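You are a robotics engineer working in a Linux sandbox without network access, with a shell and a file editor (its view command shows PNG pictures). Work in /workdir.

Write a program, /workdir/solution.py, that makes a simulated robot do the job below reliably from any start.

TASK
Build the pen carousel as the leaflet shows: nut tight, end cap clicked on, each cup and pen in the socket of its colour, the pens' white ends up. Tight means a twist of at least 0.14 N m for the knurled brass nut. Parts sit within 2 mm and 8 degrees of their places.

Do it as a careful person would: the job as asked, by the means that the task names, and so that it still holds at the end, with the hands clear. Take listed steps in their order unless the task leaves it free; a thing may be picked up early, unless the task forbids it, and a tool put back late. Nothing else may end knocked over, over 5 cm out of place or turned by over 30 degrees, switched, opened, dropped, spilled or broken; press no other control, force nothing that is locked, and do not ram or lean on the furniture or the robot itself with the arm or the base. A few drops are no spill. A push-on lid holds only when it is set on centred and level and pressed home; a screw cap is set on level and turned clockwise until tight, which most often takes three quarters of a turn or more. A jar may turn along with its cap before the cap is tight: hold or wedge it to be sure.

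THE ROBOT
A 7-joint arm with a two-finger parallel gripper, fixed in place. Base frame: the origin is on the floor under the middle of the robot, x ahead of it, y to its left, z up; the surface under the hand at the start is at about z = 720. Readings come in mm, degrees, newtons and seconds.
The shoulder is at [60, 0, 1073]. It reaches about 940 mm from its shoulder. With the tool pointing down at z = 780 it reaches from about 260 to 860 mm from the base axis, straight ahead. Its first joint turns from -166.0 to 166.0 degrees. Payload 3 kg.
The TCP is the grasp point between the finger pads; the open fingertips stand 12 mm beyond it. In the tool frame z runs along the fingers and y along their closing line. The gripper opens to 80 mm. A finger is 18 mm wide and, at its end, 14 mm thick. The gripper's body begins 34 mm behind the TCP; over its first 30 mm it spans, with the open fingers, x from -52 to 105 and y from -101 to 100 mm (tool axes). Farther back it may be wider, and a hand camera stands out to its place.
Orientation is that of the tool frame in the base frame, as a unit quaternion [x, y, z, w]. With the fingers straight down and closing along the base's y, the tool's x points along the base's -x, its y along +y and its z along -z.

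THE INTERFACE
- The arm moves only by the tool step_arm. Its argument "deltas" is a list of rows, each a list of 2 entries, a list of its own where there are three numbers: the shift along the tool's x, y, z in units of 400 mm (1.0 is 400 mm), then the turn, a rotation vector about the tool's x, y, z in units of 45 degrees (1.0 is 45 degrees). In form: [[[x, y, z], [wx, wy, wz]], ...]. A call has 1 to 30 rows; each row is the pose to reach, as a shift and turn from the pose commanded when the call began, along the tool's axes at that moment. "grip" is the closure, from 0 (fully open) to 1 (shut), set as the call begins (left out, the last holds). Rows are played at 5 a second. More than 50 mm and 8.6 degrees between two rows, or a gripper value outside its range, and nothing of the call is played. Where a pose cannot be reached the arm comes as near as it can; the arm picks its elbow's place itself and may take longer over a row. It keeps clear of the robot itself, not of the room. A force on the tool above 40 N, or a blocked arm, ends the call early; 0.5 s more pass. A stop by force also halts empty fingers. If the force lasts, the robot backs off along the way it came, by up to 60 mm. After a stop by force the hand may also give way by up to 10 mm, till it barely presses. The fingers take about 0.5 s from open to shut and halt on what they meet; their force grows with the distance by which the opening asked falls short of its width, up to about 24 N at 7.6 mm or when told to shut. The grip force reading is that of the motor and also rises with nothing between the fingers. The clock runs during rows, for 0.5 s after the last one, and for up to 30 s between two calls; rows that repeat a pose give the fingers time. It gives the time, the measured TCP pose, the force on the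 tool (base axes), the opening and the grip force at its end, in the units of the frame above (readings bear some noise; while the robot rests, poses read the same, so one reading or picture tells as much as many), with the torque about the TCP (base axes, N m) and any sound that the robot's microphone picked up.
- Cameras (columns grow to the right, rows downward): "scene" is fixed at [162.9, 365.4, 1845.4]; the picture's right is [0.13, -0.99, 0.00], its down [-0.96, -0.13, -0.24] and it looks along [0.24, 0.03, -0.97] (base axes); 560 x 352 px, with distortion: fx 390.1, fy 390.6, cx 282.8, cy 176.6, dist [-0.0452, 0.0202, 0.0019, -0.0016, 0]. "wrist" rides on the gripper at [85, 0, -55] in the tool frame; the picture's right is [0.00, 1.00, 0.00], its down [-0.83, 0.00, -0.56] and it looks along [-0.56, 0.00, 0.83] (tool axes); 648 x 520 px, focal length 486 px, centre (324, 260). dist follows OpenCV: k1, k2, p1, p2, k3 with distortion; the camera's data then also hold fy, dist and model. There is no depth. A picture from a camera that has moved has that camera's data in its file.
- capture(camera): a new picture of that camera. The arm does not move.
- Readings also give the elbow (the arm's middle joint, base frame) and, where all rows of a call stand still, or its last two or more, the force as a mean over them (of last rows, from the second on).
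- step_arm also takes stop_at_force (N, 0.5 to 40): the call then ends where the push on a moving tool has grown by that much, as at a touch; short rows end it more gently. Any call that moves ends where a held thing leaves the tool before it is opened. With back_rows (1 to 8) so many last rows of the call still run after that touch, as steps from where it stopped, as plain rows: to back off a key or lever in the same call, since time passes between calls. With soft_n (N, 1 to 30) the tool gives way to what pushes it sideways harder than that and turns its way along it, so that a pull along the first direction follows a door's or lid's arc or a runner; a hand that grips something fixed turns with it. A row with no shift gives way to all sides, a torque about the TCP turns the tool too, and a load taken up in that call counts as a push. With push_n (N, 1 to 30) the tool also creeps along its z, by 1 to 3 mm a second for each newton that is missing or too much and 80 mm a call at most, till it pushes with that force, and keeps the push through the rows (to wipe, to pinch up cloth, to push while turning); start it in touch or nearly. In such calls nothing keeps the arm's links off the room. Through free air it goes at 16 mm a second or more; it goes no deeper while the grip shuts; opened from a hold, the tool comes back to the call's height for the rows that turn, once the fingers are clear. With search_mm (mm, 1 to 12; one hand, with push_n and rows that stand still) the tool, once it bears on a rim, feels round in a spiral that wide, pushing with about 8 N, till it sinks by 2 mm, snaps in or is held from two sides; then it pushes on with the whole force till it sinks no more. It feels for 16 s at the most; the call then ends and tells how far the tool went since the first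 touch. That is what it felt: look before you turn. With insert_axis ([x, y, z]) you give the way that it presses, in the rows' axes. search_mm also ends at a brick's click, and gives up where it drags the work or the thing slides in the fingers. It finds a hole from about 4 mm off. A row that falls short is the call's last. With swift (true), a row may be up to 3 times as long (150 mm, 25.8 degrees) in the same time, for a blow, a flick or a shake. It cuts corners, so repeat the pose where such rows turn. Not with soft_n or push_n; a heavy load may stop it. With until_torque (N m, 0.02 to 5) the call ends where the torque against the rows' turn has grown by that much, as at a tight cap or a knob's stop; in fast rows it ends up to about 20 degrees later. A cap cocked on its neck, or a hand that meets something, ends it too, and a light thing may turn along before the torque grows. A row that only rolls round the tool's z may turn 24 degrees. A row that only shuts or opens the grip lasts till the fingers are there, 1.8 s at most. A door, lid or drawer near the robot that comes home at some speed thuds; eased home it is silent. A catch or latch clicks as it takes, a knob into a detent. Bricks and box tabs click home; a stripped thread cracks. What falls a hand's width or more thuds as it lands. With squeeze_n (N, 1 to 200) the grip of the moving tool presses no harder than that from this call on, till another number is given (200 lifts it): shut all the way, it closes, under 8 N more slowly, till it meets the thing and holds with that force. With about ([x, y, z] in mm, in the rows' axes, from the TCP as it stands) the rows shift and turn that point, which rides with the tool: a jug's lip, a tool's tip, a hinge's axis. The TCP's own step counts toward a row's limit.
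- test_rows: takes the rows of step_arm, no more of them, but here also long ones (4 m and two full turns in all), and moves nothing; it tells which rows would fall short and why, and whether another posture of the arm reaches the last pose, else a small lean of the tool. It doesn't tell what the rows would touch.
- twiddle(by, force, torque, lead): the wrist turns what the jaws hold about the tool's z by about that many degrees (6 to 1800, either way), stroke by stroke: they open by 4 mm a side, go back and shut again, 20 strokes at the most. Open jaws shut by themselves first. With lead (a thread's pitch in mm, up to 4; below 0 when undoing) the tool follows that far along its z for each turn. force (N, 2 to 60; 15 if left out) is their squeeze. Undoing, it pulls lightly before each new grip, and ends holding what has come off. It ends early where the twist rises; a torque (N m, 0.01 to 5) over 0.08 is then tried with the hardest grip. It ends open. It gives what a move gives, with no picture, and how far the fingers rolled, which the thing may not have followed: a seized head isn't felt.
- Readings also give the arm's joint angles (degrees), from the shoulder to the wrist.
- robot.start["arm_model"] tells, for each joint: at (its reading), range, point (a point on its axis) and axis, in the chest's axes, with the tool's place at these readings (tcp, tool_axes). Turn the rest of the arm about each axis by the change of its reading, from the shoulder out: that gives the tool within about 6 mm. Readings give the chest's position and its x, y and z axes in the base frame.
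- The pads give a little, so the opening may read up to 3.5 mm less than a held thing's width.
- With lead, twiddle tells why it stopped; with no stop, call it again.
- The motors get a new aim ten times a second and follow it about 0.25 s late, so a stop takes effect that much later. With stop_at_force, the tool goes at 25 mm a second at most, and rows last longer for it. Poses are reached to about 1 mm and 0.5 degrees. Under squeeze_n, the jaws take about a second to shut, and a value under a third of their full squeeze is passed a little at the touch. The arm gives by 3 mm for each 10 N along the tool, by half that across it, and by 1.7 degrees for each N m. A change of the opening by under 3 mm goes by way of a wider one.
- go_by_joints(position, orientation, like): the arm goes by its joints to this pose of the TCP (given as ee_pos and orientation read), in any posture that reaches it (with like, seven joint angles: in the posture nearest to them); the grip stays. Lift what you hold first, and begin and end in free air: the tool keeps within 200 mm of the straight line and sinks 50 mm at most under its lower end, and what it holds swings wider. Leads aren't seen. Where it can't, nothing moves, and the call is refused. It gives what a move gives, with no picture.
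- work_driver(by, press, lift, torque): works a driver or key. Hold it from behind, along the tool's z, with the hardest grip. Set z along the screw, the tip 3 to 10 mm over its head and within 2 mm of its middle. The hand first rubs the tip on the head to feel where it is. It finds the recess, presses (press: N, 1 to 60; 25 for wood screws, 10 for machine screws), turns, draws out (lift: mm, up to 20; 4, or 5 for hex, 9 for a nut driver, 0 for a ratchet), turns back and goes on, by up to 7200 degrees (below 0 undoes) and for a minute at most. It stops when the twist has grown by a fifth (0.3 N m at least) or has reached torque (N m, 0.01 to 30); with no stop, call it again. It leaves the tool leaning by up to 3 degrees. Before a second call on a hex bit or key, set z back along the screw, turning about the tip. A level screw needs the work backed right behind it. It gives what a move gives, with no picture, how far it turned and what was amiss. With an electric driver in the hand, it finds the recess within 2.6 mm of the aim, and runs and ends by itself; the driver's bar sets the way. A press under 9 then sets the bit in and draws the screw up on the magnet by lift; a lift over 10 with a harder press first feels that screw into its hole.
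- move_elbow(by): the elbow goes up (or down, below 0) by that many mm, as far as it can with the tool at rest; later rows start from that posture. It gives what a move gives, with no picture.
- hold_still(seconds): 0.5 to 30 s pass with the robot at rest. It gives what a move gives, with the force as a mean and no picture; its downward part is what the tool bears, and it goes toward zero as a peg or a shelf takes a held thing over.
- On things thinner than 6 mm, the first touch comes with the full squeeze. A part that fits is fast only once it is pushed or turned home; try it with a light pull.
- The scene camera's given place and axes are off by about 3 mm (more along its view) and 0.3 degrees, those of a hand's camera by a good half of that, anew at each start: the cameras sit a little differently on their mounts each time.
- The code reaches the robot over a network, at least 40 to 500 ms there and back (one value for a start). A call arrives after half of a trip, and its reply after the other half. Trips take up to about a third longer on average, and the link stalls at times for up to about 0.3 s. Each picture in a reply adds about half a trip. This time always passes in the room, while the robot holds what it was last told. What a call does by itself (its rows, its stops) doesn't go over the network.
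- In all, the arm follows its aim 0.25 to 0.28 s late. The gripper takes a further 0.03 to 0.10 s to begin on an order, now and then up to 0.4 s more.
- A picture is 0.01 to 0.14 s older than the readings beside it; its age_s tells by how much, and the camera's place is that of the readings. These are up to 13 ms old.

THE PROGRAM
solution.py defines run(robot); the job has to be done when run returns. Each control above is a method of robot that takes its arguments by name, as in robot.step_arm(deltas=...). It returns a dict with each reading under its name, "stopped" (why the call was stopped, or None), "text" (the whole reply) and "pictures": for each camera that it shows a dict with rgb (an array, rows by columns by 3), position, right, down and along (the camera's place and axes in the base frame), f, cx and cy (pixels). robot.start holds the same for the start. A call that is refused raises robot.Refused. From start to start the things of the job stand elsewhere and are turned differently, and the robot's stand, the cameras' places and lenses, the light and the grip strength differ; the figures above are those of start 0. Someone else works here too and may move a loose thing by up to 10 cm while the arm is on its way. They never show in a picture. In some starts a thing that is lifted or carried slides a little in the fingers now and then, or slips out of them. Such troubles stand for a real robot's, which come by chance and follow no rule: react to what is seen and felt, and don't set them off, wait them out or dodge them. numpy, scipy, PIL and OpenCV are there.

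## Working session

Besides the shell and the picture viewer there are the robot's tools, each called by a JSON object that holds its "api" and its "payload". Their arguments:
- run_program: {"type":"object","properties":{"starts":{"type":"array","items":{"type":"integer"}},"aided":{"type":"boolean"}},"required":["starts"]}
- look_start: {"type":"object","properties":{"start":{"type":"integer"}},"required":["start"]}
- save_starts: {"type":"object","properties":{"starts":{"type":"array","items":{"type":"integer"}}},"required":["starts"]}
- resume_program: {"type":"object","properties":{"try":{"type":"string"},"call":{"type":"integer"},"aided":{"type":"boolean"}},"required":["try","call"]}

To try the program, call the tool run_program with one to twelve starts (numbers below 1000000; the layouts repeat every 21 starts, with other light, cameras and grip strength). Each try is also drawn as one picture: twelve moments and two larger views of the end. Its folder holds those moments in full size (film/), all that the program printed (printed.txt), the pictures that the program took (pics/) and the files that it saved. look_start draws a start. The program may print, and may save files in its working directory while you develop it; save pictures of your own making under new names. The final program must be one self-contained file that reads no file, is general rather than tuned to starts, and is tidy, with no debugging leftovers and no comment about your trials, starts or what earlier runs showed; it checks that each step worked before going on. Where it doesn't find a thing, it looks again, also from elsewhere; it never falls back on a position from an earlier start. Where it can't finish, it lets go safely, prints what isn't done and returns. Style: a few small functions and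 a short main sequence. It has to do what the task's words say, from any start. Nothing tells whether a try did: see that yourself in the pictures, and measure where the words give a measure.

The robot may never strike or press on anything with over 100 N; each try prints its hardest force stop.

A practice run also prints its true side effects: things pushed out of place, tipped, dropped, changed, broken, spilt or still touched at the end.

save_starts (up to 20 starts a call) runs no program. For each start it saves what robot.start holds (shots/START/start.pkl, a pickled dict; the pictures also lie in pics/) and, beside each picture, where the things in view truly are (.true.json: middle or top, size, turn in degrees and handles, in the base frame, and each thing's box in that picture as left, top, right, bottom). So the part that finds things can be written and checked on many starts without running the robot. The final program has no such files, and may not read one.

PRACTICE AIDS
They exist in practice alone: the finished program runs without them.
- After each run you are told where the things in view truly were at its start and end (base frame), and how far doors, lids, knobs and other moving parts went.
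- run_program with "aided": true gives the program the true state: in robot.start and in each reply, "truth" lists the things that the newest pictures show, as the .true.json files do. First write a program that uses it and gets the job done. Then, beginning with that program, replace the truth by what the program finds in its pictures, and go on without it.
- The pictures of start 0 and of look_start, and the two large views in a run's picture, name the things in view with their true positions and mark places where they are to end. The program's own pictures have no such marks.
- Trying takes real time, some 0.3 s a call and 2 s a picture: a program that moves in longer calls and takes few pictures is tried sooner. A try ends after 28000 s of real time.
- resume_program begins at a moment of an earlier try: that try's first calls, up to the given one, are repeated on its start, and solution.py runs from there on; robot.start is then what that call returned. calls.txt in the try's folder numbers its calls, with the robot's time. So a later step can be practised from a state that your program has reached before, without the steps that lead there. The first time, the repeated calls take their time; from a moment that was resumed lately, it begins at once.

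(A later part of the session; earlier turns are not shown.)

```bash
cd /workdir; ls; wc -l src/*; cat src/a_kit.py src/b_vision.py
```

```text
dev
pics
runs
shots
solution.py
src
start0
v
  153 src/a_kit.py
  354 src/b_vision.py
  197 src/c_arm.py
  490 src/d_job.py
   68 src/z_dev.py
 1262 total
"""Builds the pen carousel: finds the parts with the wrist camera and fits them in the leaflet's order.

Lengths are in mm and angles in degrees. A pose is a 4 x 4 matrix in the base frame; a part's
origin is the middle of its underside, and its z runs up its axis.
"""
from dataclasses import dataclass, field
from functools import cached_property

import cv2
import numpy as np
from scipy.optimize import least_squares, linear_sum_assignment
from scipy.spatial.transform import Rotation

TABLE = 720.0
SHOULDER = np.array([60.0, 0.0, 1073.0])
X, Y, Z = np.eye(3)
COLOURS = ("red", "orange", "yellow", "green", "blue", "purple")  # anticlockwise on the turntable


# ---------------------------------------------------------------- geometry

def pose(position=(0, 0, 0), turn=(0, 0, 0)):
    """The pose with this position and rotation vector."""
    m = np.eye(4)
    m[:3, :3] = Rotation.from_rotvec(np.asarray(turn, float), degrees=True).as_matrix()
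    m[:3, 3] = position
    return m


def apply(m, points):
    return np.asarray(points, float) @ m[:3, :3].T + m[:3, 3]


def heading(angle):
    return np.array([np.cos(np.radians(angle)), np.sin(np.radians(angle)), 0.0])


def angle_of(vector):
    return np.degrees(np.arctan2(vector[1], vector[0]))


def wrap(angle, period=360.0):
    return (angle + period / 2) % period - period / 2


def raised(m, by):
    return pose(by * Z) @ m


def sixfold(distance, z, radius):
    return [(*(distance * heading(60 * k))[:2], z, radius) for k in range(6)]


# ---------------------------------------------------------------- the kit

@dataclass
class Shape:
    """What a kind of part looks like, in its own frame."""
    body: list                                  # stacked cylinders: radius, bottom, top
    rims: list                                  # circular edges on the axis: height, radius
    marks: list                                 # coloured annuli: tint, height, inner and outer radius
    walls: list = field(default_factory=list)   # cylinders whose sides show: radius, bottom, top
    lines: list = field(default_factory=list)   # further circular edges: x, y, height, radius
    hexes: list = field(default_factory=list)   # hexagonal edges: height, half width across flats
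    width: float = 0.0                          # between the fingers
    hold: float = 0.0                           # height of the TCP above the underside when gripped
    ledge: float = 0.0                          # height of the surface under the fingertips then
    mouth: float = 0.0                          # height above the table at which it meets its place
    seat: float = 0.0                           # height of the underside above the table when fitted

    @property
    def radius(self):
        return max(r for r, _, _ in self.body)

    @property
    def height(self):
        return max(top for _, _, top in self.body)


def underside(radius):
    return [(0, 0, 0, radius)]


SHAPES = {
    "turntable": Shape([(98.3, 0, 5), (11, 5, 68)], [(5, 98.3)], [("pale", 5, 0, 96), ("vivid", 13, 50, 90)],
                       lines=sixfold(70, 13.5, 25.4) + sixfold(70, 13.5, 23.3) + sixfold(33, 13.5, 8.3),
                       width=22, hold=69, mouth=128, seat=24),
    "foot": Shape([(70, 0, 8), (4, 8, 128)], [(8, 70)], [("dark", 10, 0, 67)], walls=[(4, 30, 124)]),
    "ring": Shape([(44, 0, 6), (17, 6, 16)], [(6, 44)], [("pale", 6, 0, 43)],
                  lines=sixfold(33, 6, 6.6), hexes=[(16, 11.3)], width=35, ledge=6, mouth=92, seat=76),
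    "bearing": Shape([(22, 0, 10)], [(10, 22), (10, 18), (10, 9)], [("grey", 10, 6, 21), ("dark", 10, 10, 17)],
                     walls=[(22, 1, 9)], width=44, mouth=128, seat=14),
    "cup": Shape([(22, 0, 42)], [(42, 22), (42, 20)], [("own", 42, 20, 22), ("own", 38, 0, 21)],
                 walls=[(22, 2, 40)], lines=underside(22), width=44, hold=40, mouth=38, seat=30),
    "nut": Shape([(14, 0, 14)], [(14, 14), (14, 4.5)], [("brass", 14, 6, 13)],
                 walls=[(14, 1, 13)], lines=underside(14), width=28, mouth=128, seat=101),
    "collar": Shape([(15, 0, 9)], [(9, 15), (9, 4.5)], [("grey", 9, 6, 14), ("wood", 5, 19, 23)],
                    walls=[(15, 1, 8)], lines=underside(15), width=30, mouth=128, seat=92),
    "sleeve": Shape([(17, 0, 46)], [(46, 17), (46, 13.1)], [("wood", 46, 14, 16), ("wood", 20, 0, 16)],
                    walls=[(17, 2, 44)], lines=underside(17), width=34, hold=46, mouth=92, seat=30),
    "cap": Shape([(9, 0, 20)], [(9, 9)], [("dark", 10, 0, 7), ("wood", 9, 14, 19)],
                 walls=[(9, 1, 14)], lines=underside(9), width=18, hold=15, mouth=128, seat=116),
    "pen": Shape([(6, 0, 135)], [(134, 5.5)], [("pale", 133, 0, 4), ("vivid", 108, 0, 5)],
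                 walls=[(6, 30, 120)], width=12, hold=128, mouth=82, seat=30),
}
PEN_IN_BLOCK = 8.0      # height of a pen's tip above the table
LEAFLET_WIDTH = 420.0

TINTS = {               # hue, saturation, and brightness relative to the table's
    "red": ((-15, 11), (0.35, 1), (0.15, 9)),
    "orange": ((11, 31), (0.6, 1), (0.2, 9)),
    "yellow": ((35, 65), (0.5, 1), (0.2, 9)),
    "green": ((85, 165), (0.25, 1), (0.1, 9)),
    "blue": ((200, 245), (0.3, 1), (0.1, 9)),
    "purple": ((252, 305), (0.25, 1), (0.1, 9)),
    "brass": ((33, 66), (0.17, 1), (0.3, 9)),
    "wood": ((12, 42), (0.17, 0.66), (0.15, 9)),
    "vivid": ((-20, 340), (0.35, 1), (0.1, 9)),
    "grey": ((-20, 340), (0, 0.22), (0, 9)),
    "dark": ((-20, 340), (0, 0.27), (0, 0.95)),
    "pale": ((-20, 340), (0, 0.22), (0.95, 9)),
}
WOOD = np.array([1.0, 0.775, 0.59])     # the table's colour in white light


@dataclass(eq=False)
class Part:
    kind: str
    colour: str = ""
    pose: np.ndarray = None
    fitted: bool = False

    @property
    def name(self):
        return f"{self.colour} {self.kind}".strip()

    @property
    def shape(self):
        return SHAPES[self.kind]

    @property
    def place(self):
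        return self.pose[:3, 3]

    @property
    def rest(self):
        """Height of the underside while the part waits on the table."""
        return TABLE + (PEN_IN_BLOCK if self.kind == "pen" else 0)

    def columns(self):
        """The part as upright cylinders: x, y, radius, bottom, top."""
        x, y, z = self.place
        return [(x, y, r, z + low, z + high) for r, low, high in self.shape.body]


# ---------------------------------------------------------------- pictures

def finger_boxes(opening):
    """The fingers as boxes in the tool frame: lowest and highest corner."""
    half = opening / 2
    one = [((-10, half, -5), (10, half + 15, 12.5)), ((-11, half + 8, -13), (11, half + 21, -5)),
           ((-11, half + 11, -34), (11, half + 27, -13))]
    return one + [((a[0], -b[1], a[2]), (b[0], -a[1], b[2])) for a, b in one]


def box_points(box, step=1000.0):
    """Points on a box's surface, its corners among them."""
    axes = [np.linspace(a, b, int(np.ceil((b - a) / step)) + 1) for a, b in zip(*box)]
    grid = np.stack(np.meshgrid(*axes), -1).reshape(-1, 3)
    return grid[((grid == box[0]) | (grid == box[1])).any(1)]


def unobstructed(points, eye, columns):
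    """Which points the eye sees past these upright cylinders."""
    seen, ray = np.ones(len(points), bool), eye - points
    for x, y, radius, bottom, top in columns:
        enter, leave = np.sort([np.clip((z - points[:, 2]) / ray[:, 2], 0, 1) for z in (bottom + 0.2, top - 0.2)], 0)
        offset = points[:, :2] - (x, y)
        nearest = np.clip(-(offset * ray[:, :2]).sum(1) / (ray[:, :2] ** 2).sum(1), enter, leave)
        seen &= (leave <= enter) | (np.linalg.norm(offset + nearest[:, None] * ray[:, :2], axis=1) > radius - 0.2)
    return seen


def to_hsv(rgb):
    hue, saturation, value = cv2.split(cv2.cvtColor(rgb.astype(np.float32), cv2.COLOR_RGB2HSV))
    return (hue + 20) % 360 - 20, saturation, value


def grain(image):
    """Edge direction per pixel as (cos 2a, sin 2a), fading to zero where there is no clear edge."""
    level = np.log(image + 25)
    gx, gy = (cv2.Sobel(level, cv2.CV_32F, dx, 1 - dx, scale=1 / 8) for dx in (1, 0))
    xx, yy, xy = (cv2.GaussianBlur((a * b).sum(2), (0, 0), 0.7) for a, b in ((gx, gx), (gy, gy), (gx, gy)))
    return np.dstack([xx - yy, 2 * xy]) / (xx + yy + 0.05 ** 2)[..., None]


def camera_pose(picture):
    axes = np.transpose([picture[axis] for axis in ("right", "down", "along")])
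    return pose(picture["position"], Rotation.from_matrix(axes).as_rotvec(degrees=True))


class Optics:
    """What is learnt about the wrist camera: its colour cast and how it really sits on its mount."""

    def __init__(self, picture, tool):
        self.to_tool = np.linalg.inv(camera_pose(picture)) @ tool
        self.gains = np.ones(3)
        self.mount = np.zeros(6)

    def balance(self, views):
        pixels = np.vstack([view.raw[::4, ::4].reshape(-1, 3) for view in views])
        hue, saturation, _ = (channel[0] for channel in to_hsv(pixels[None]))
        wood = pixels[(hue > 10) & (hue < 40) & (saturation > 0.28) & (saturation < 0.7)]
        self.gains = WOOD / np.median(wood / wood[:, :1], axis=0)


class View:
    """One picture of the wrist camera."""

    def __init__(self, picture, opening, optics):
        self.raw = np.asarray(picture["rgb"])
        self.lens = np.array([[picture["f"], 0, picture["cx"]], [0, picture["f"], picture["cy"]], [0, 0, 1]])
        self.nominal = camera_pose(picture)
        self.tool, self.opening, self.optics = self.nominal @ optics.to_tool, opening, optics
        self.tints, self.sighted = {}, {}

    @property
    def camera(self):
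        return self.nominal @ pose(self.optics.mount[:3], self.optics.mount[3:])

    def project(self, points):
        q = apply(np.linalg.inv(self.camera), points) @ self.lens.T
        return q[:, :2] / np.maximum(q[:, 2:], 1)

    @cached_property
    def image(self):
        burnt = self.raw.max(2, keepdims=True) > 250
        return cv2.GaussianBlur((self.raw * np.where(burnt, 1, self.optics.gains)).astype(np.float32), (0, 0), 0.7)

    @cached_property
    def grain(self):
        return grain(self.image)

    @cached_property
    def clear(self):
        """The pixels that the fingers leave free."""
        mask = np.pad(np.ones(np.subtract(self.raw.shape[:2], 2), np.uint8), 1)
        for box in finger_boxes(self.opening):
            corners = self.project(apply(self.tool, box_points(box)))
            cv2.fillConvexPoly(mask, cv2.convexHull(corners.astype(np.int32)), 0)
        return cv2.erode(mask, np.ones((7, 7), np.uint8)).astype(np.float32)

    @cached_property
    def hsv(self):
        hue, saturation, value = to_hsv(self.image)
        wood = (hue > 15) & (hue < 36) & (saturation > 0.25) & (saturation < 0.6)
        return hue, saturation, value / np.median(value[wood] if wood.mean() > 0.02 else value)

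    def tint(self, name):
        if name not in self.tints:
            inside = [(channel >= low) & (channel <= high) for channel, (low, high) in zip(self.hsv, TINTS[name])]
            self.tints[name] = np.all(inside, axis=0)
        return self.tints[name] * self.clear

    def sample(self, layer, pixels):
        pixels = pixels.astype(np.float32)
        return cv2.remap(layer, pixels[None, :, 0], pixels[None, :, 1], cv2.INTER_LINEAR)[0]

    def shows(self, points, columns=()):
        """Which points are in the picture and hidden neither by a finger nor by an upright cylinder."""
        in_picture = self.sample(self.clear, self.project(points)) > 0.9
        return in_picture & unobstructed(points, self.camera[:3, 3], columns)

    def everywhere(self, parts):
        """The sightings of parts of one kind anywhere in the picture."""
        new = [part for part in parts if part not in self.sighted]
        if new:
            eye, along = self.camera[:3, 3], self.camera[:3, 2]
            drop = eye[2] - TABLE
            self.sighted.update(sightings(self, new, eye - along * drop / along[2], 0.8 * drop))
        return self.sighted

    def flatten(self, layer, z, corner, size, cell=1.0):
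        """A layer of the picture laid onto a level grid at height z."""
        plane = np.array([[cell, 0, corner[0]], [0, cell, corner[1]], [0, 0, z], [0, 0, 1]])
        warp = self.lens @ np.linalg.inv(self.camera)[:3] @ plane
        return cv2.warpPerspective(layer, warp, size, flags=cv2.INTER_LINEAR | cv2.WARP_INVERSE_MAP)


# ---------------------------------------------------------------- finding things

CELL = 1.5      # of the grids on which things are sought


def annulus(inner, outer):
    """An averaging kernel over an annulus, and the direction of each of its cells."""
    span = np.arange(-int(outer / CELL) - 1, int(outer / CELL) + 2)
    dx, dy = np.meshgrid(span, span)
    distance = np.hypot(dx, dy)
    weight = np.clip(outer / CELL + 0.5 - distance, 0, 1) * np.clip(distance - inner / CELL + 0.5, 0, 1)
    return (weight / weight.sum()).astype(np.float32), np.arctan2(dy, dx).astype(np.float32)


def roundness(view, z, radius, corner, size):
    """For each cell of a grid, how clearly a circle at this height shows round it."""
    fine = view.flatten(view.image, z, corner - CELL / 4, (2 * size, 2 * size), CELL / 2)
    cos, sin = cv2.split(cv2.resize(grain(fine), (size, size), interpolation=cv2.INTER_AREA))
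    weight, angle = annulus(radius - CELL / 2, radius + CELL / 2)
    return cv2.filter2D(cos, -1, weight * np.cos(2 * angle)) + cv2.filter2D(sin, -1, weight * np.sin(2 * angle))


def sightings(view, parts, centre, reach, count=8):
    """For parts of one kind, the places within reach of the centre that look most like each: score, x, y."""
    shape, base = parts[0].shape, parts[0].rest
    half = int((reach + shape.radius + 12) / CELL)
    corner, size = np.asarray(centre[:2]) - half * CELL, 2 * half + 1
    edges = np.mean([roundness(view, base + z, radius, corner, size) for z, radius in shape.rims], axis=0)
    edges = np.clip(edges, 0, 1) * cv2.circle(np.zeros_like(edges), (half, half), int(reach / CELL), 1, -1)
    found = {part: [] for part in parts}
    for part in parts:
        score = edges.copy()
        for tint, z, inner, outer in shape.marks:
            layer = view.tint(part.colour if tint == "own" else tint)
            share = cv2.filter2D(view.flatten(layer, base + z, corner, (size, size), CELL), -1, annulus(inner, outer)[0])
            score *= np.clip(share, 0, 1) ** (1 / len(shape.marks))
        for _ in range(count):
            _, best, _, cell = cv2.minMaxLoc(score)
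            found[part].append((best, *(corner + CELL * np.array(cell))))
            cv2.circle(score, cell, int(12 / CELL), 0, -1)
    return found


def mosaic(views, tint, corner, size, cell):
    """The share of the views in which each cell of the table's plane has this tint."""
    hits = sum(view.flatten(view.tint(tint), TABLE + 1, corner, (size, size), cell) for view in views)
    looks = sum(view.flatten(view.clear, TABLE + 1, corner, (size, size), cell) for view in views)
    return hits / np.maximum(looks, 0.5)


def find_leaflet(views, centre):
    """The pose of the leaflet's lower edge near the centre: x points away from its face, y along it."""
    cell, size = 3.0, 401
    corner = centre[:2] - cell * (size // 2)
    paper, wood = (mosaic(views, tint, corner, size, cell) for tint in ("pale", "wood"))
    length = int(LEAFLET_WIDTH / cell)
    best = (-1, None)
    for angle in angle_of(centre - SHOULDER) + np.arange(-75, 75, 1.5):
        spin = cv2.getRotationMatrix2D((size // 2, size // 2), angle, 1)
        p, w = (cv2.warpAffine(layer, spin, (size, size)) for layer in (paper, wood))
        ends = cv2.blur(w, (8, 10))
        score = (np.roll(cv2.blur(p, (3, length)), -2, 1) * np.roll(cv2.blur(w, (5, length)), 4, 1)
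                 * np.roll(1 - cv2.blur(w, (25, length)), -13, 1)
                 * (0.3 + np.roll(ends, (length // 2 + 8, -3), (0, 1)) + np.roll(ends, (-length // 2 - 8, -3), (0, 1))))
        _, value, _, at = cv2.minMaxLoc(score)
        if value > best[0]:
            best = (value, pose(centre, angle * Z) @ pose((*(cell * (np.array(at) - size // 2)), 0)))
    return best


# ---------------------------------------------------------------- measuring things

def outline(part, view):
    """Points on the part's edges as this view sees them, and the edges' directions, in the base frame."""
    shape, points, tangents = part.shape, [], []
    for x, y, z, radius in [(0, 0, z, radius) for z, radius in shape.rims] + shape.lines:
        around = np.linspace(0, 2 * np.pi, int(16 + 1.2 * radius), endpoint=False)
        points.append(np.c_[x + radius * np.cos(around), y + radius * np.sin(around), z + 0 * around])
        tangents.append(np.c_[-np.sin(around), np.cos(around), 0 * around])
    eye = apply(np.linalg.inv(part.pose), view.camera[:3, 3])
    for radius, bottom, top in shape.walls:
        heights = np.linspace(bottom, top, int(5 + (top - bottom) / 4))
        spread = np.degrees(np.arccos(min(radius / np.hypot(*eye[:2]), 1)))
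        for side in (-spread, spread):
            points.append(radius * heading(angle_of(eye) + side) + np.outer(heights, Z))
            tangents.append(np.tile(Z, (len(heights), 1)))
    for z, apothem in shape.hexes:
        for angle in range(0, 360, 60):
            along = heading(angle + 90)
            points.append(apothem * (heading(angle) + np.outer(np.linspace(-0.4, 0.4, 5), along)) + z * Z)
            tangents.append(np.tile(along, (5, 1)))
    return apply(part.pose, np.vstack(points)), np.vstack(tangents) @ part.pose[:3, :3].T


def visible_outline(parts, view, others):
    """The same for several parts, without what they, the others or the fingers hide."""
    points, tangents = [], []
    for part in parts:
        p, t = outline(part, view)
        blockers = [c for q in parts if q is not part for c in q.columns()]
        blockers += [(x, y, r + 1.5, low - 1, high + 1) for q in others for x, y, r, low, high in q.columns()]
        seen = view.shows(p, blockers) & faces(part, p, view)
        points.append(p[seen])
        tangents.append(t[seen])
    return np.vstack(points), np.vstack(tangents)


def faces(part, points, view):
    """Which points the part itself doesn't hide, however it is tilted."""
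    inward = np.linalg.inv(part.pose)
    local, eye = apply(inward, points), apply(inward, view.camera[:3, 3])
    return unobstructed(local, eye, [(0, 0, *cylinder) for cylinder in part.shape.body])


def normals(view, points, tangents):
    """Where the points lie in the picture, and the direction across their edges there."""
    pixels = view.project(points)
    along = view.project(points + 0.1 * tangents) - pixels
    along /= np.linalg.norm(along, axis=1, keepdims=True) + 1e-9
    return pixels, along[:, ::-1] * (1, -1)


def match(view, points, tangents, layer):
    """How well the picture's edges run along the given ones (-1 to 1)."""
    if len(points) < 8:
        return 0.0
    pixels, across = normals(view, points, tangents)
    doubled = np.c_[across[:, 0] ** 2 - across[:, 1] ** 2, 2 * across[:, 0] * across[:, 1]]
    return float((view.sample(layer, pixels) * doubled).sum(1).mean())


def agreement(view, parts, others=()):
    return match(view, *visible_outline(parts, view, others), view.grain)


def nearest_edges(view, points, tangents, window):
    """The picture's edge beside each point, within a window of some pixels: place, normal, strength."""
    pixels, across = normals(view, points, tangents)
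    steps = np.arange(-window - 1, window + 1.01, 0.25)
    profile = 0
    for shift in (-1, 0, 1):
        spots = pixels[:, None] + steps[:, None] * across[:, None] + shift * (across[:, ::-1] * (1, -1))[:, None]
        profile += cv2.remap(view.image, spots.astype(np.float32), None, cv2.INTER_CUBIC) / 3
    slope = np.linalg.norm(profile[:, 4:] - profile[:, :-4], axis=2)
    before, here, after, steps = slope[:, :-2], slope[:, 1:-1], slope[:, 2:], steps[3:-3]
    merit = ((here >= before) & (here > after)) * here * np.exp(-0.5 * (steps / window) ** 2)
    at = (np.arange(len(points)), merit.argmax(1))
    offset = steps[at[1]] + 0.125 * (before - after)[at] / np.minimum((before - 2 * here + after)[at], -1e-6)
    return pixels + np.clip(offset, -window, window)[:, None] * across, across, merit[at]


def shifted(frame, twist):
    """The motion, in the base frame, of a shift and turn along a frame's axes."""
    return frame @ pose(twist[:3], twist[3:]) @ np.linalg.inv(frame)


def refine(views, parts, frame, spread, others=(), windows=(5, 3, 2, 1.5), mount_spread=(0,) * 6):
    """Moves the parts, as one body, till their edges lie on those in the pictures.

    The spreads say how far the body may be off along and about the frame's axes, and the camera on its mount.
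    """
    optics = views[0].optics
    spread = np.r_[spread, mount_spread]
    free, change = spread > 0, np.zeros(12)
    first_poses, first_mount = [part.pose for part in parts], optics.mount
    for window in windows:
        undo, pairs = np.linalg.inv(shifted(frame, change[:6])), []
        for view in views:
            points, tangents = visible_outline(parts, view, others)
            if len(points):
                pixels, across, strength = nearest_edges(view, points, tangents, window)
                pairs.append((view, apply(undo, points), pixels, across * (strength > 4)[:, None]))

        def misfit(values):
            change[free] = values
            optics.mount, motion = first_mount + change[6:], shifted(frame, change[:6])
            gaps = [((view.project(apply(motion, points)) - pixels) * across).sum(1)
                    for view, points, pixels, across in pairs]
            gaps = np.concatenate(gaps + [[]]) / (window / 3)
            return np.r_[gaps / np.sqrt(1 + gaps ** 2), values / spread[free]]

        misfit(least_squares(misfit, change[free], x_scale=spread[free], max_nfev=8).x)
        for part, first in zip(parts, first_poses):
            part.pose = shifted(frame, change[:6]) @ first


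def scan(view, parts, frame, ranges, others=(), blur=1.0):
    """Moves the parts, as one body, to the best of all shifts and turns along the frame's axes in the ranges."""
    points, tangents = visible_outline(parts, view, others)
    layer = cv2.GaussianBlur(view.grain, (0, 0), blur)
    twists = np.stack(np.meshgrid(*ranges), -1).reshape(-1, 6)
    motions = [shifted(frame, twist) for twist in twists]
    best = max(motions, key=lambda m: match(view, apply(m, points), tangents @ m[:3, :3].T, layer))
    for part in parts:
        part.pose = best @ part.pose


def socket_turn(views, turntable, others=()):
    """By how much the turntable's pose must turn for its coloured sockets to lie on those in the pictures."""
    angles, votes = np.arange(360.0), np.zeros(360)
    spots = [(70 + r * np.cos(a), r * np.sin(a), 13.5) for r in (15, 24) for a in np.arange(0, 6.28, 0.35)]
    points = np.vstack([apply(turntable.pose @ pose(turn=angle * Z), spots) for angle in angles])
    for view in views:
        seen, pixels = view.shows(points, [c for q in others for c in q.columns()]), view.project(points)
        for k, colour in enumerate(COLOURS):
            votes += np.roll((view.sample(view.tint(colour), pixels) * seen).reshape(360, -1).sum(1), -60 * k)
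    return angles[votes.argmax()]


def colour_votes(views, part, others):
    """How many points on the near side of an upright part show each colour."""
    votes = np.zeros(len(COLOURS))
    for view in views:
        front = part.shape.radius * heading(angle_of(view.camera[:3, 3] - part.place))
        points = part.place + front + np.outer(np.linspace(0.3, 0.88, 20) * part.shape.height, Z)
        seen = view.shows(points, [(x, y, r + 2, *ends) for q in others for x, y, r, *ends in q.columns()])
        votes += [view.sample(view.tint(colour), view.project(points)) @ seen for colour in COLOURS]
    return votes
```

```bash
cd /workdir; cat src/c_arm.py
```

```text
# ---------------------------------------------------------------- the hand among the things

FINGERS_DOWN = pose(turn=180 * Y)
FINGERTIP = 12.3        # beyond the TCP
PALM = 34.0             # behind the TCP
MAX_STRETCH = 708.0     # from the shoulder to the wrist
ROLLS = (-100.0, 205.0)
HAND = np.vstack([box_points(box, 7.0) for box in (
    ((-23, -103, -75), (23, 103, -PALM)), ((-27, -103, -115), (27, 103, -75)),      # body
    ((-53, -17, -80), (-27, 17, -42)),                                              # box on its side
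    ((76, -14, -82), (108, 14, -48)), ((27, -6, -98), (55, 6, -78)), ((55, -6, -88), (76, 6, -68)),  # camera
    ((-36, -91, -150), (36, -30, -110)))]                                           # cuff
    + [45 * heading(angle) - z * Z for angle in range(0, 360, 10) for z in range(106, 200, 10)])


def tool_pose(position, yaw, tilt=0.0):
    """Fingers down. Yaw 0 has the camera on the -x side; a positive tilt lifts the camera's side."""
    return pose(position, yaw * Z) @ pose(turn=tilt * Y) @ FINGERS_DOWN


def azimuth(position):
    return angle_of(position - SHOULDER)


def roll_of(tool):
    """The wrist's turn: 0 with the camera toward the robot."""
    return wrap(angle_of(tool[:, 1]) - 90 - azimuth(tool[:3, 3]) - 45) + 45


def wrist_of(tool):
    axis = tool[:3, 2]
    flange = tool[:3, 3] - 210 * axis
    inward = SHOULDER - flange - axis * ((SHOULDER - flange) @ axis)
    return flange + 88 * inward / np.linalg.norm(inward)


def stretch(tool):
    return np.linalg.norm(wrist_of(tool) - SHOULDER)


def path(start, end):
    """Poses from start to end, a row apart and eased at both ends, that turn the wrist the way its range allows."""
    ends = []
    for tool in (start, end):
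        yaw = azimuth(tool[:3, 3]) + roll_of(tool)
        lean = Rotation.from_matrix((pose(turn=-yaw * Z) @ tool @ FINGERS_DOWN)[:3, :3]).as_rotvec(degrees=True)
        ends.append(np.r_[tool[:3, 3], yaw, lean])
    change = ends[1] - ends[0]
    row = np.arange(int(max(np.linalg.norm(change[:3]) / 40, np.linalg.norm(change[3:]) / 8) + 2.7))
    pace = np.minimum(1, np.minimum((row + 1) / 2, (len(row) - row - 0.5) / 2.5))
    least = min(350, *(np.hypot(*(e[:2] - SHOULDER[:2])) for e in ends))
    poses = []
    for state in ends[0] + np.outer(pace.cumsum() / pace.sum(), change):
        out = state[:2] - SHOULDER[:2]
        state[:2] += out * max(0, least / np.hypot(*out) - 1)
        poses.append(pose(state[:3], state[3] * Z) @ pose(turn=state[4:]) @ FINGERS_DOWN)
    return poses


class Obstacles:
    """Upright cylinders, and convex solids given as a frame and the planes that bound them in it."""

    def __init__(self, columns, solids):
        self.columns, self.solids = np.array(columns).reshape(-1, 5), solids

    def gap(self, points):
        """The least distance of the points from anything, if they come straight down to their places."""
        low, high = points.min(0) - 40, points.max(0) + 40
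        x, y, radius, _, top = self.columns.T
        near = (x + radius > low[0]) & (x - radius < high[0]) & (y + radius > low[1]) & (y - radius < high[1])
        x, y, radius, _, top = self.columns[near & (top > low[2])].T
        beside = np.hypot(points[:, :1] - x, points[:, 1:2] - y) - radius
        gaps = [np.maximum(beside, points[:, 2:] - top).min(initial=40)]
        for frame, planes in self.solids:
            local = apply(np.linalg.inv(frame), points)
            gaps.append((local @ planes[:, :3].T - planes[:, 3]).max(1).min())
        return min(gaps)

    def clearance(self, tool, opening):
        """The least gap that the hand, its fingers and the forearm leave."""
        hand = apply(tool, HAND)
        fingers = apply(tool, np.vstack([box_points(box, 6.0) for box in finger_boxes(opening)]))
        forearm = wrist_of(tool) + np.outer(np.linspace(0, 0.3, 8), SHOULDER - wrist_of(tool))
        under_arm = np.vstack([forearm + 45 * heading(angle) - 60 * Z for angle in range(0, 360, 45)])
        return min(self.gap(hand), self.gap(fingers), self.gap(under_arm), hand[:, 2].min() - TABLE)


def ranked(tools, obstacles, opening, lift=0.0, roll=0.0):
    """The tool poses in reach, best first, each with its clearance. They must also be in reach when lifted."""
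    scored = []
    for tool in tools:
        reach = max(stretch(tool), stretch(raised(tool, lift)))
        if reach < MAX_STRETCH and ROLLS[0] < roll_of(tool) < ROLLS[1]:
            clearance = obstacles.clearance(tool, opening)
            tilt = np.degrees(np.arccos(np.clip(-tool[2, 2], -1, 1)))
            cost = (-4 * min(clearance, 4) - min(clearance, 12) + 0.3 * tilt + 0.2 * max(0, reach - 680)
                    + 0.01 * abs(roll_of(tool) - roll) + 0.05 * max(0, abs(roll_of(tool) - 45) - 120))
            scored.append((cost, clearance, tool))
    return [(clearance, tool) for _, clearance, tool in sorted(scored, key=lambda entry: entry[0])]


# ---------------------------------------------------------------- the arm

class Trouble(Exception):
    """A step didn't go as it should."""


class Slipped(Trouble):
    """The held part left the fingers."""


def turn_between(a, b):
    return Rotation.from_matrix(a[:3, :3].T @ b[:3, :3]).as_rotvec(degrees=True)


class Arm:
    """Moves the tool. Rows count from the commanded pose, the aim, which the readings only scatter round."""

    def __init__(self, robot):
        self.robot = robot
        self.read(robot.start)
        self.optics = Optics(robot.start["pictures"]["wrist"], self.tool)

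    @property
    def position(self):
        return self.tool[:3, 3]

    def read(self, reply, aim=None):
        """Takes in a reply. Without an aim, or far from it, the measured pose becomes the aim."""
        self.tool = pose(reply["ee_pos"], Rotation.from_quat(reply["orientation"]).as_rotvec(degrees=True))
        self.opening = reply["gripper_width"]
        self.aim = self.tool
        if aim is not None:
            error = self.position - aim[:3, 3]
            if np.linalg.norm(error) < 5 and np.linalg.norm(turn_between(aim, self.tool)) < 1:
                self.aim = pose(0.2 * np.clip(error, -1, 1)) @ aim
        if "left the tool" in str(reply.get("stopped")):
            raise Slipped("it slipped out of the fingers")
        return reply

    def rows(self, poses):
        rows, last = [], np.zeros(3)
        for p in poses:
            turn = turn_between(self.aim, p)
            if np.linalg.norm(turn - last) > 180:
                turn -= 360 * turn / np.linalg.norm(turn)
            rows.append([(apply(np.linalg.inv(self.aim), p[:3, 3]) / 400).tolist(), (turn / 45).tolist()])
            last = turn
        return rows

    def step(self, poses, **options):
        reply, aim = self.robot.step_arm(deltas=self.rows(poses), **options), poses[-1]
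        if "on the row's line" in str(reply["stopped"]):
            way = aim[:3, 3] - self.aim[:3, 3]
            aim = pose(way * (way @ (reply["ee_pos"] - aim[:3, 3])) / (way @ way + 1e-9)) @ aim
        elif reply["stopped"] or "push_n" in options:
            aim = None
        return self.read(reply, aim)

    def reaches(self, poses):
        picked = poses[::-1][::len(poses) // 30 + 1][::-1]
        return not self.robot.test_rows(deltas=self.rows(picked)).get("would fall short")

    def follow(self, poses, opening=None):
        """Moves through free air."""
        options = {} if opening is None else {"grip": float(np.clip(1 - opening / 80, 0, 1))}
        for first in range(0, len(poses), 21):
            reply = self.step(poses[first:first + 21], **options)
            if reply["stopped"]:
                raise Trouble(f"the arm was stopped: {reply['stopped']}")

    def move(self, tool, opening=None):
        self.follow(path(self.aim, tool), opening)

    def rise_to(self, height):
        if height > self.aim[2, 3] + 0.5:
            self.move(raised(self.aim, height - self.aim[2, 3]))

    def feel(self, position, step, force):
        """Goes straight to a position in short rows. True if it got there without the push growing by that force."""
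        way = position - self.aim[:3, 3]
        shares = np.linspace(0, 1, int(np.linalg.norm(way) / step) + 2)[1:]
        poses = [pose(way * share) @ self.aim for share in shares]
        return not any(self.step(poses[first:first + 30], stop_at_force=force)["stopped"]
                       for first in range(0, len(poses), 30))

    def push(self, force, rows=2, **options):
        """Presses straight down."""
        return self.step([self.aim] * rows, push_n=force, insert_axis=(-self.aim[2, :3]).tolist(), **options)

    def grip(self, opening):
        self.follow([self.aim], opening)

    def look(self):
        return View(self.robot.capture(camera="wrist")["pictures"]["wrist"], self.opening, self.optics)
```

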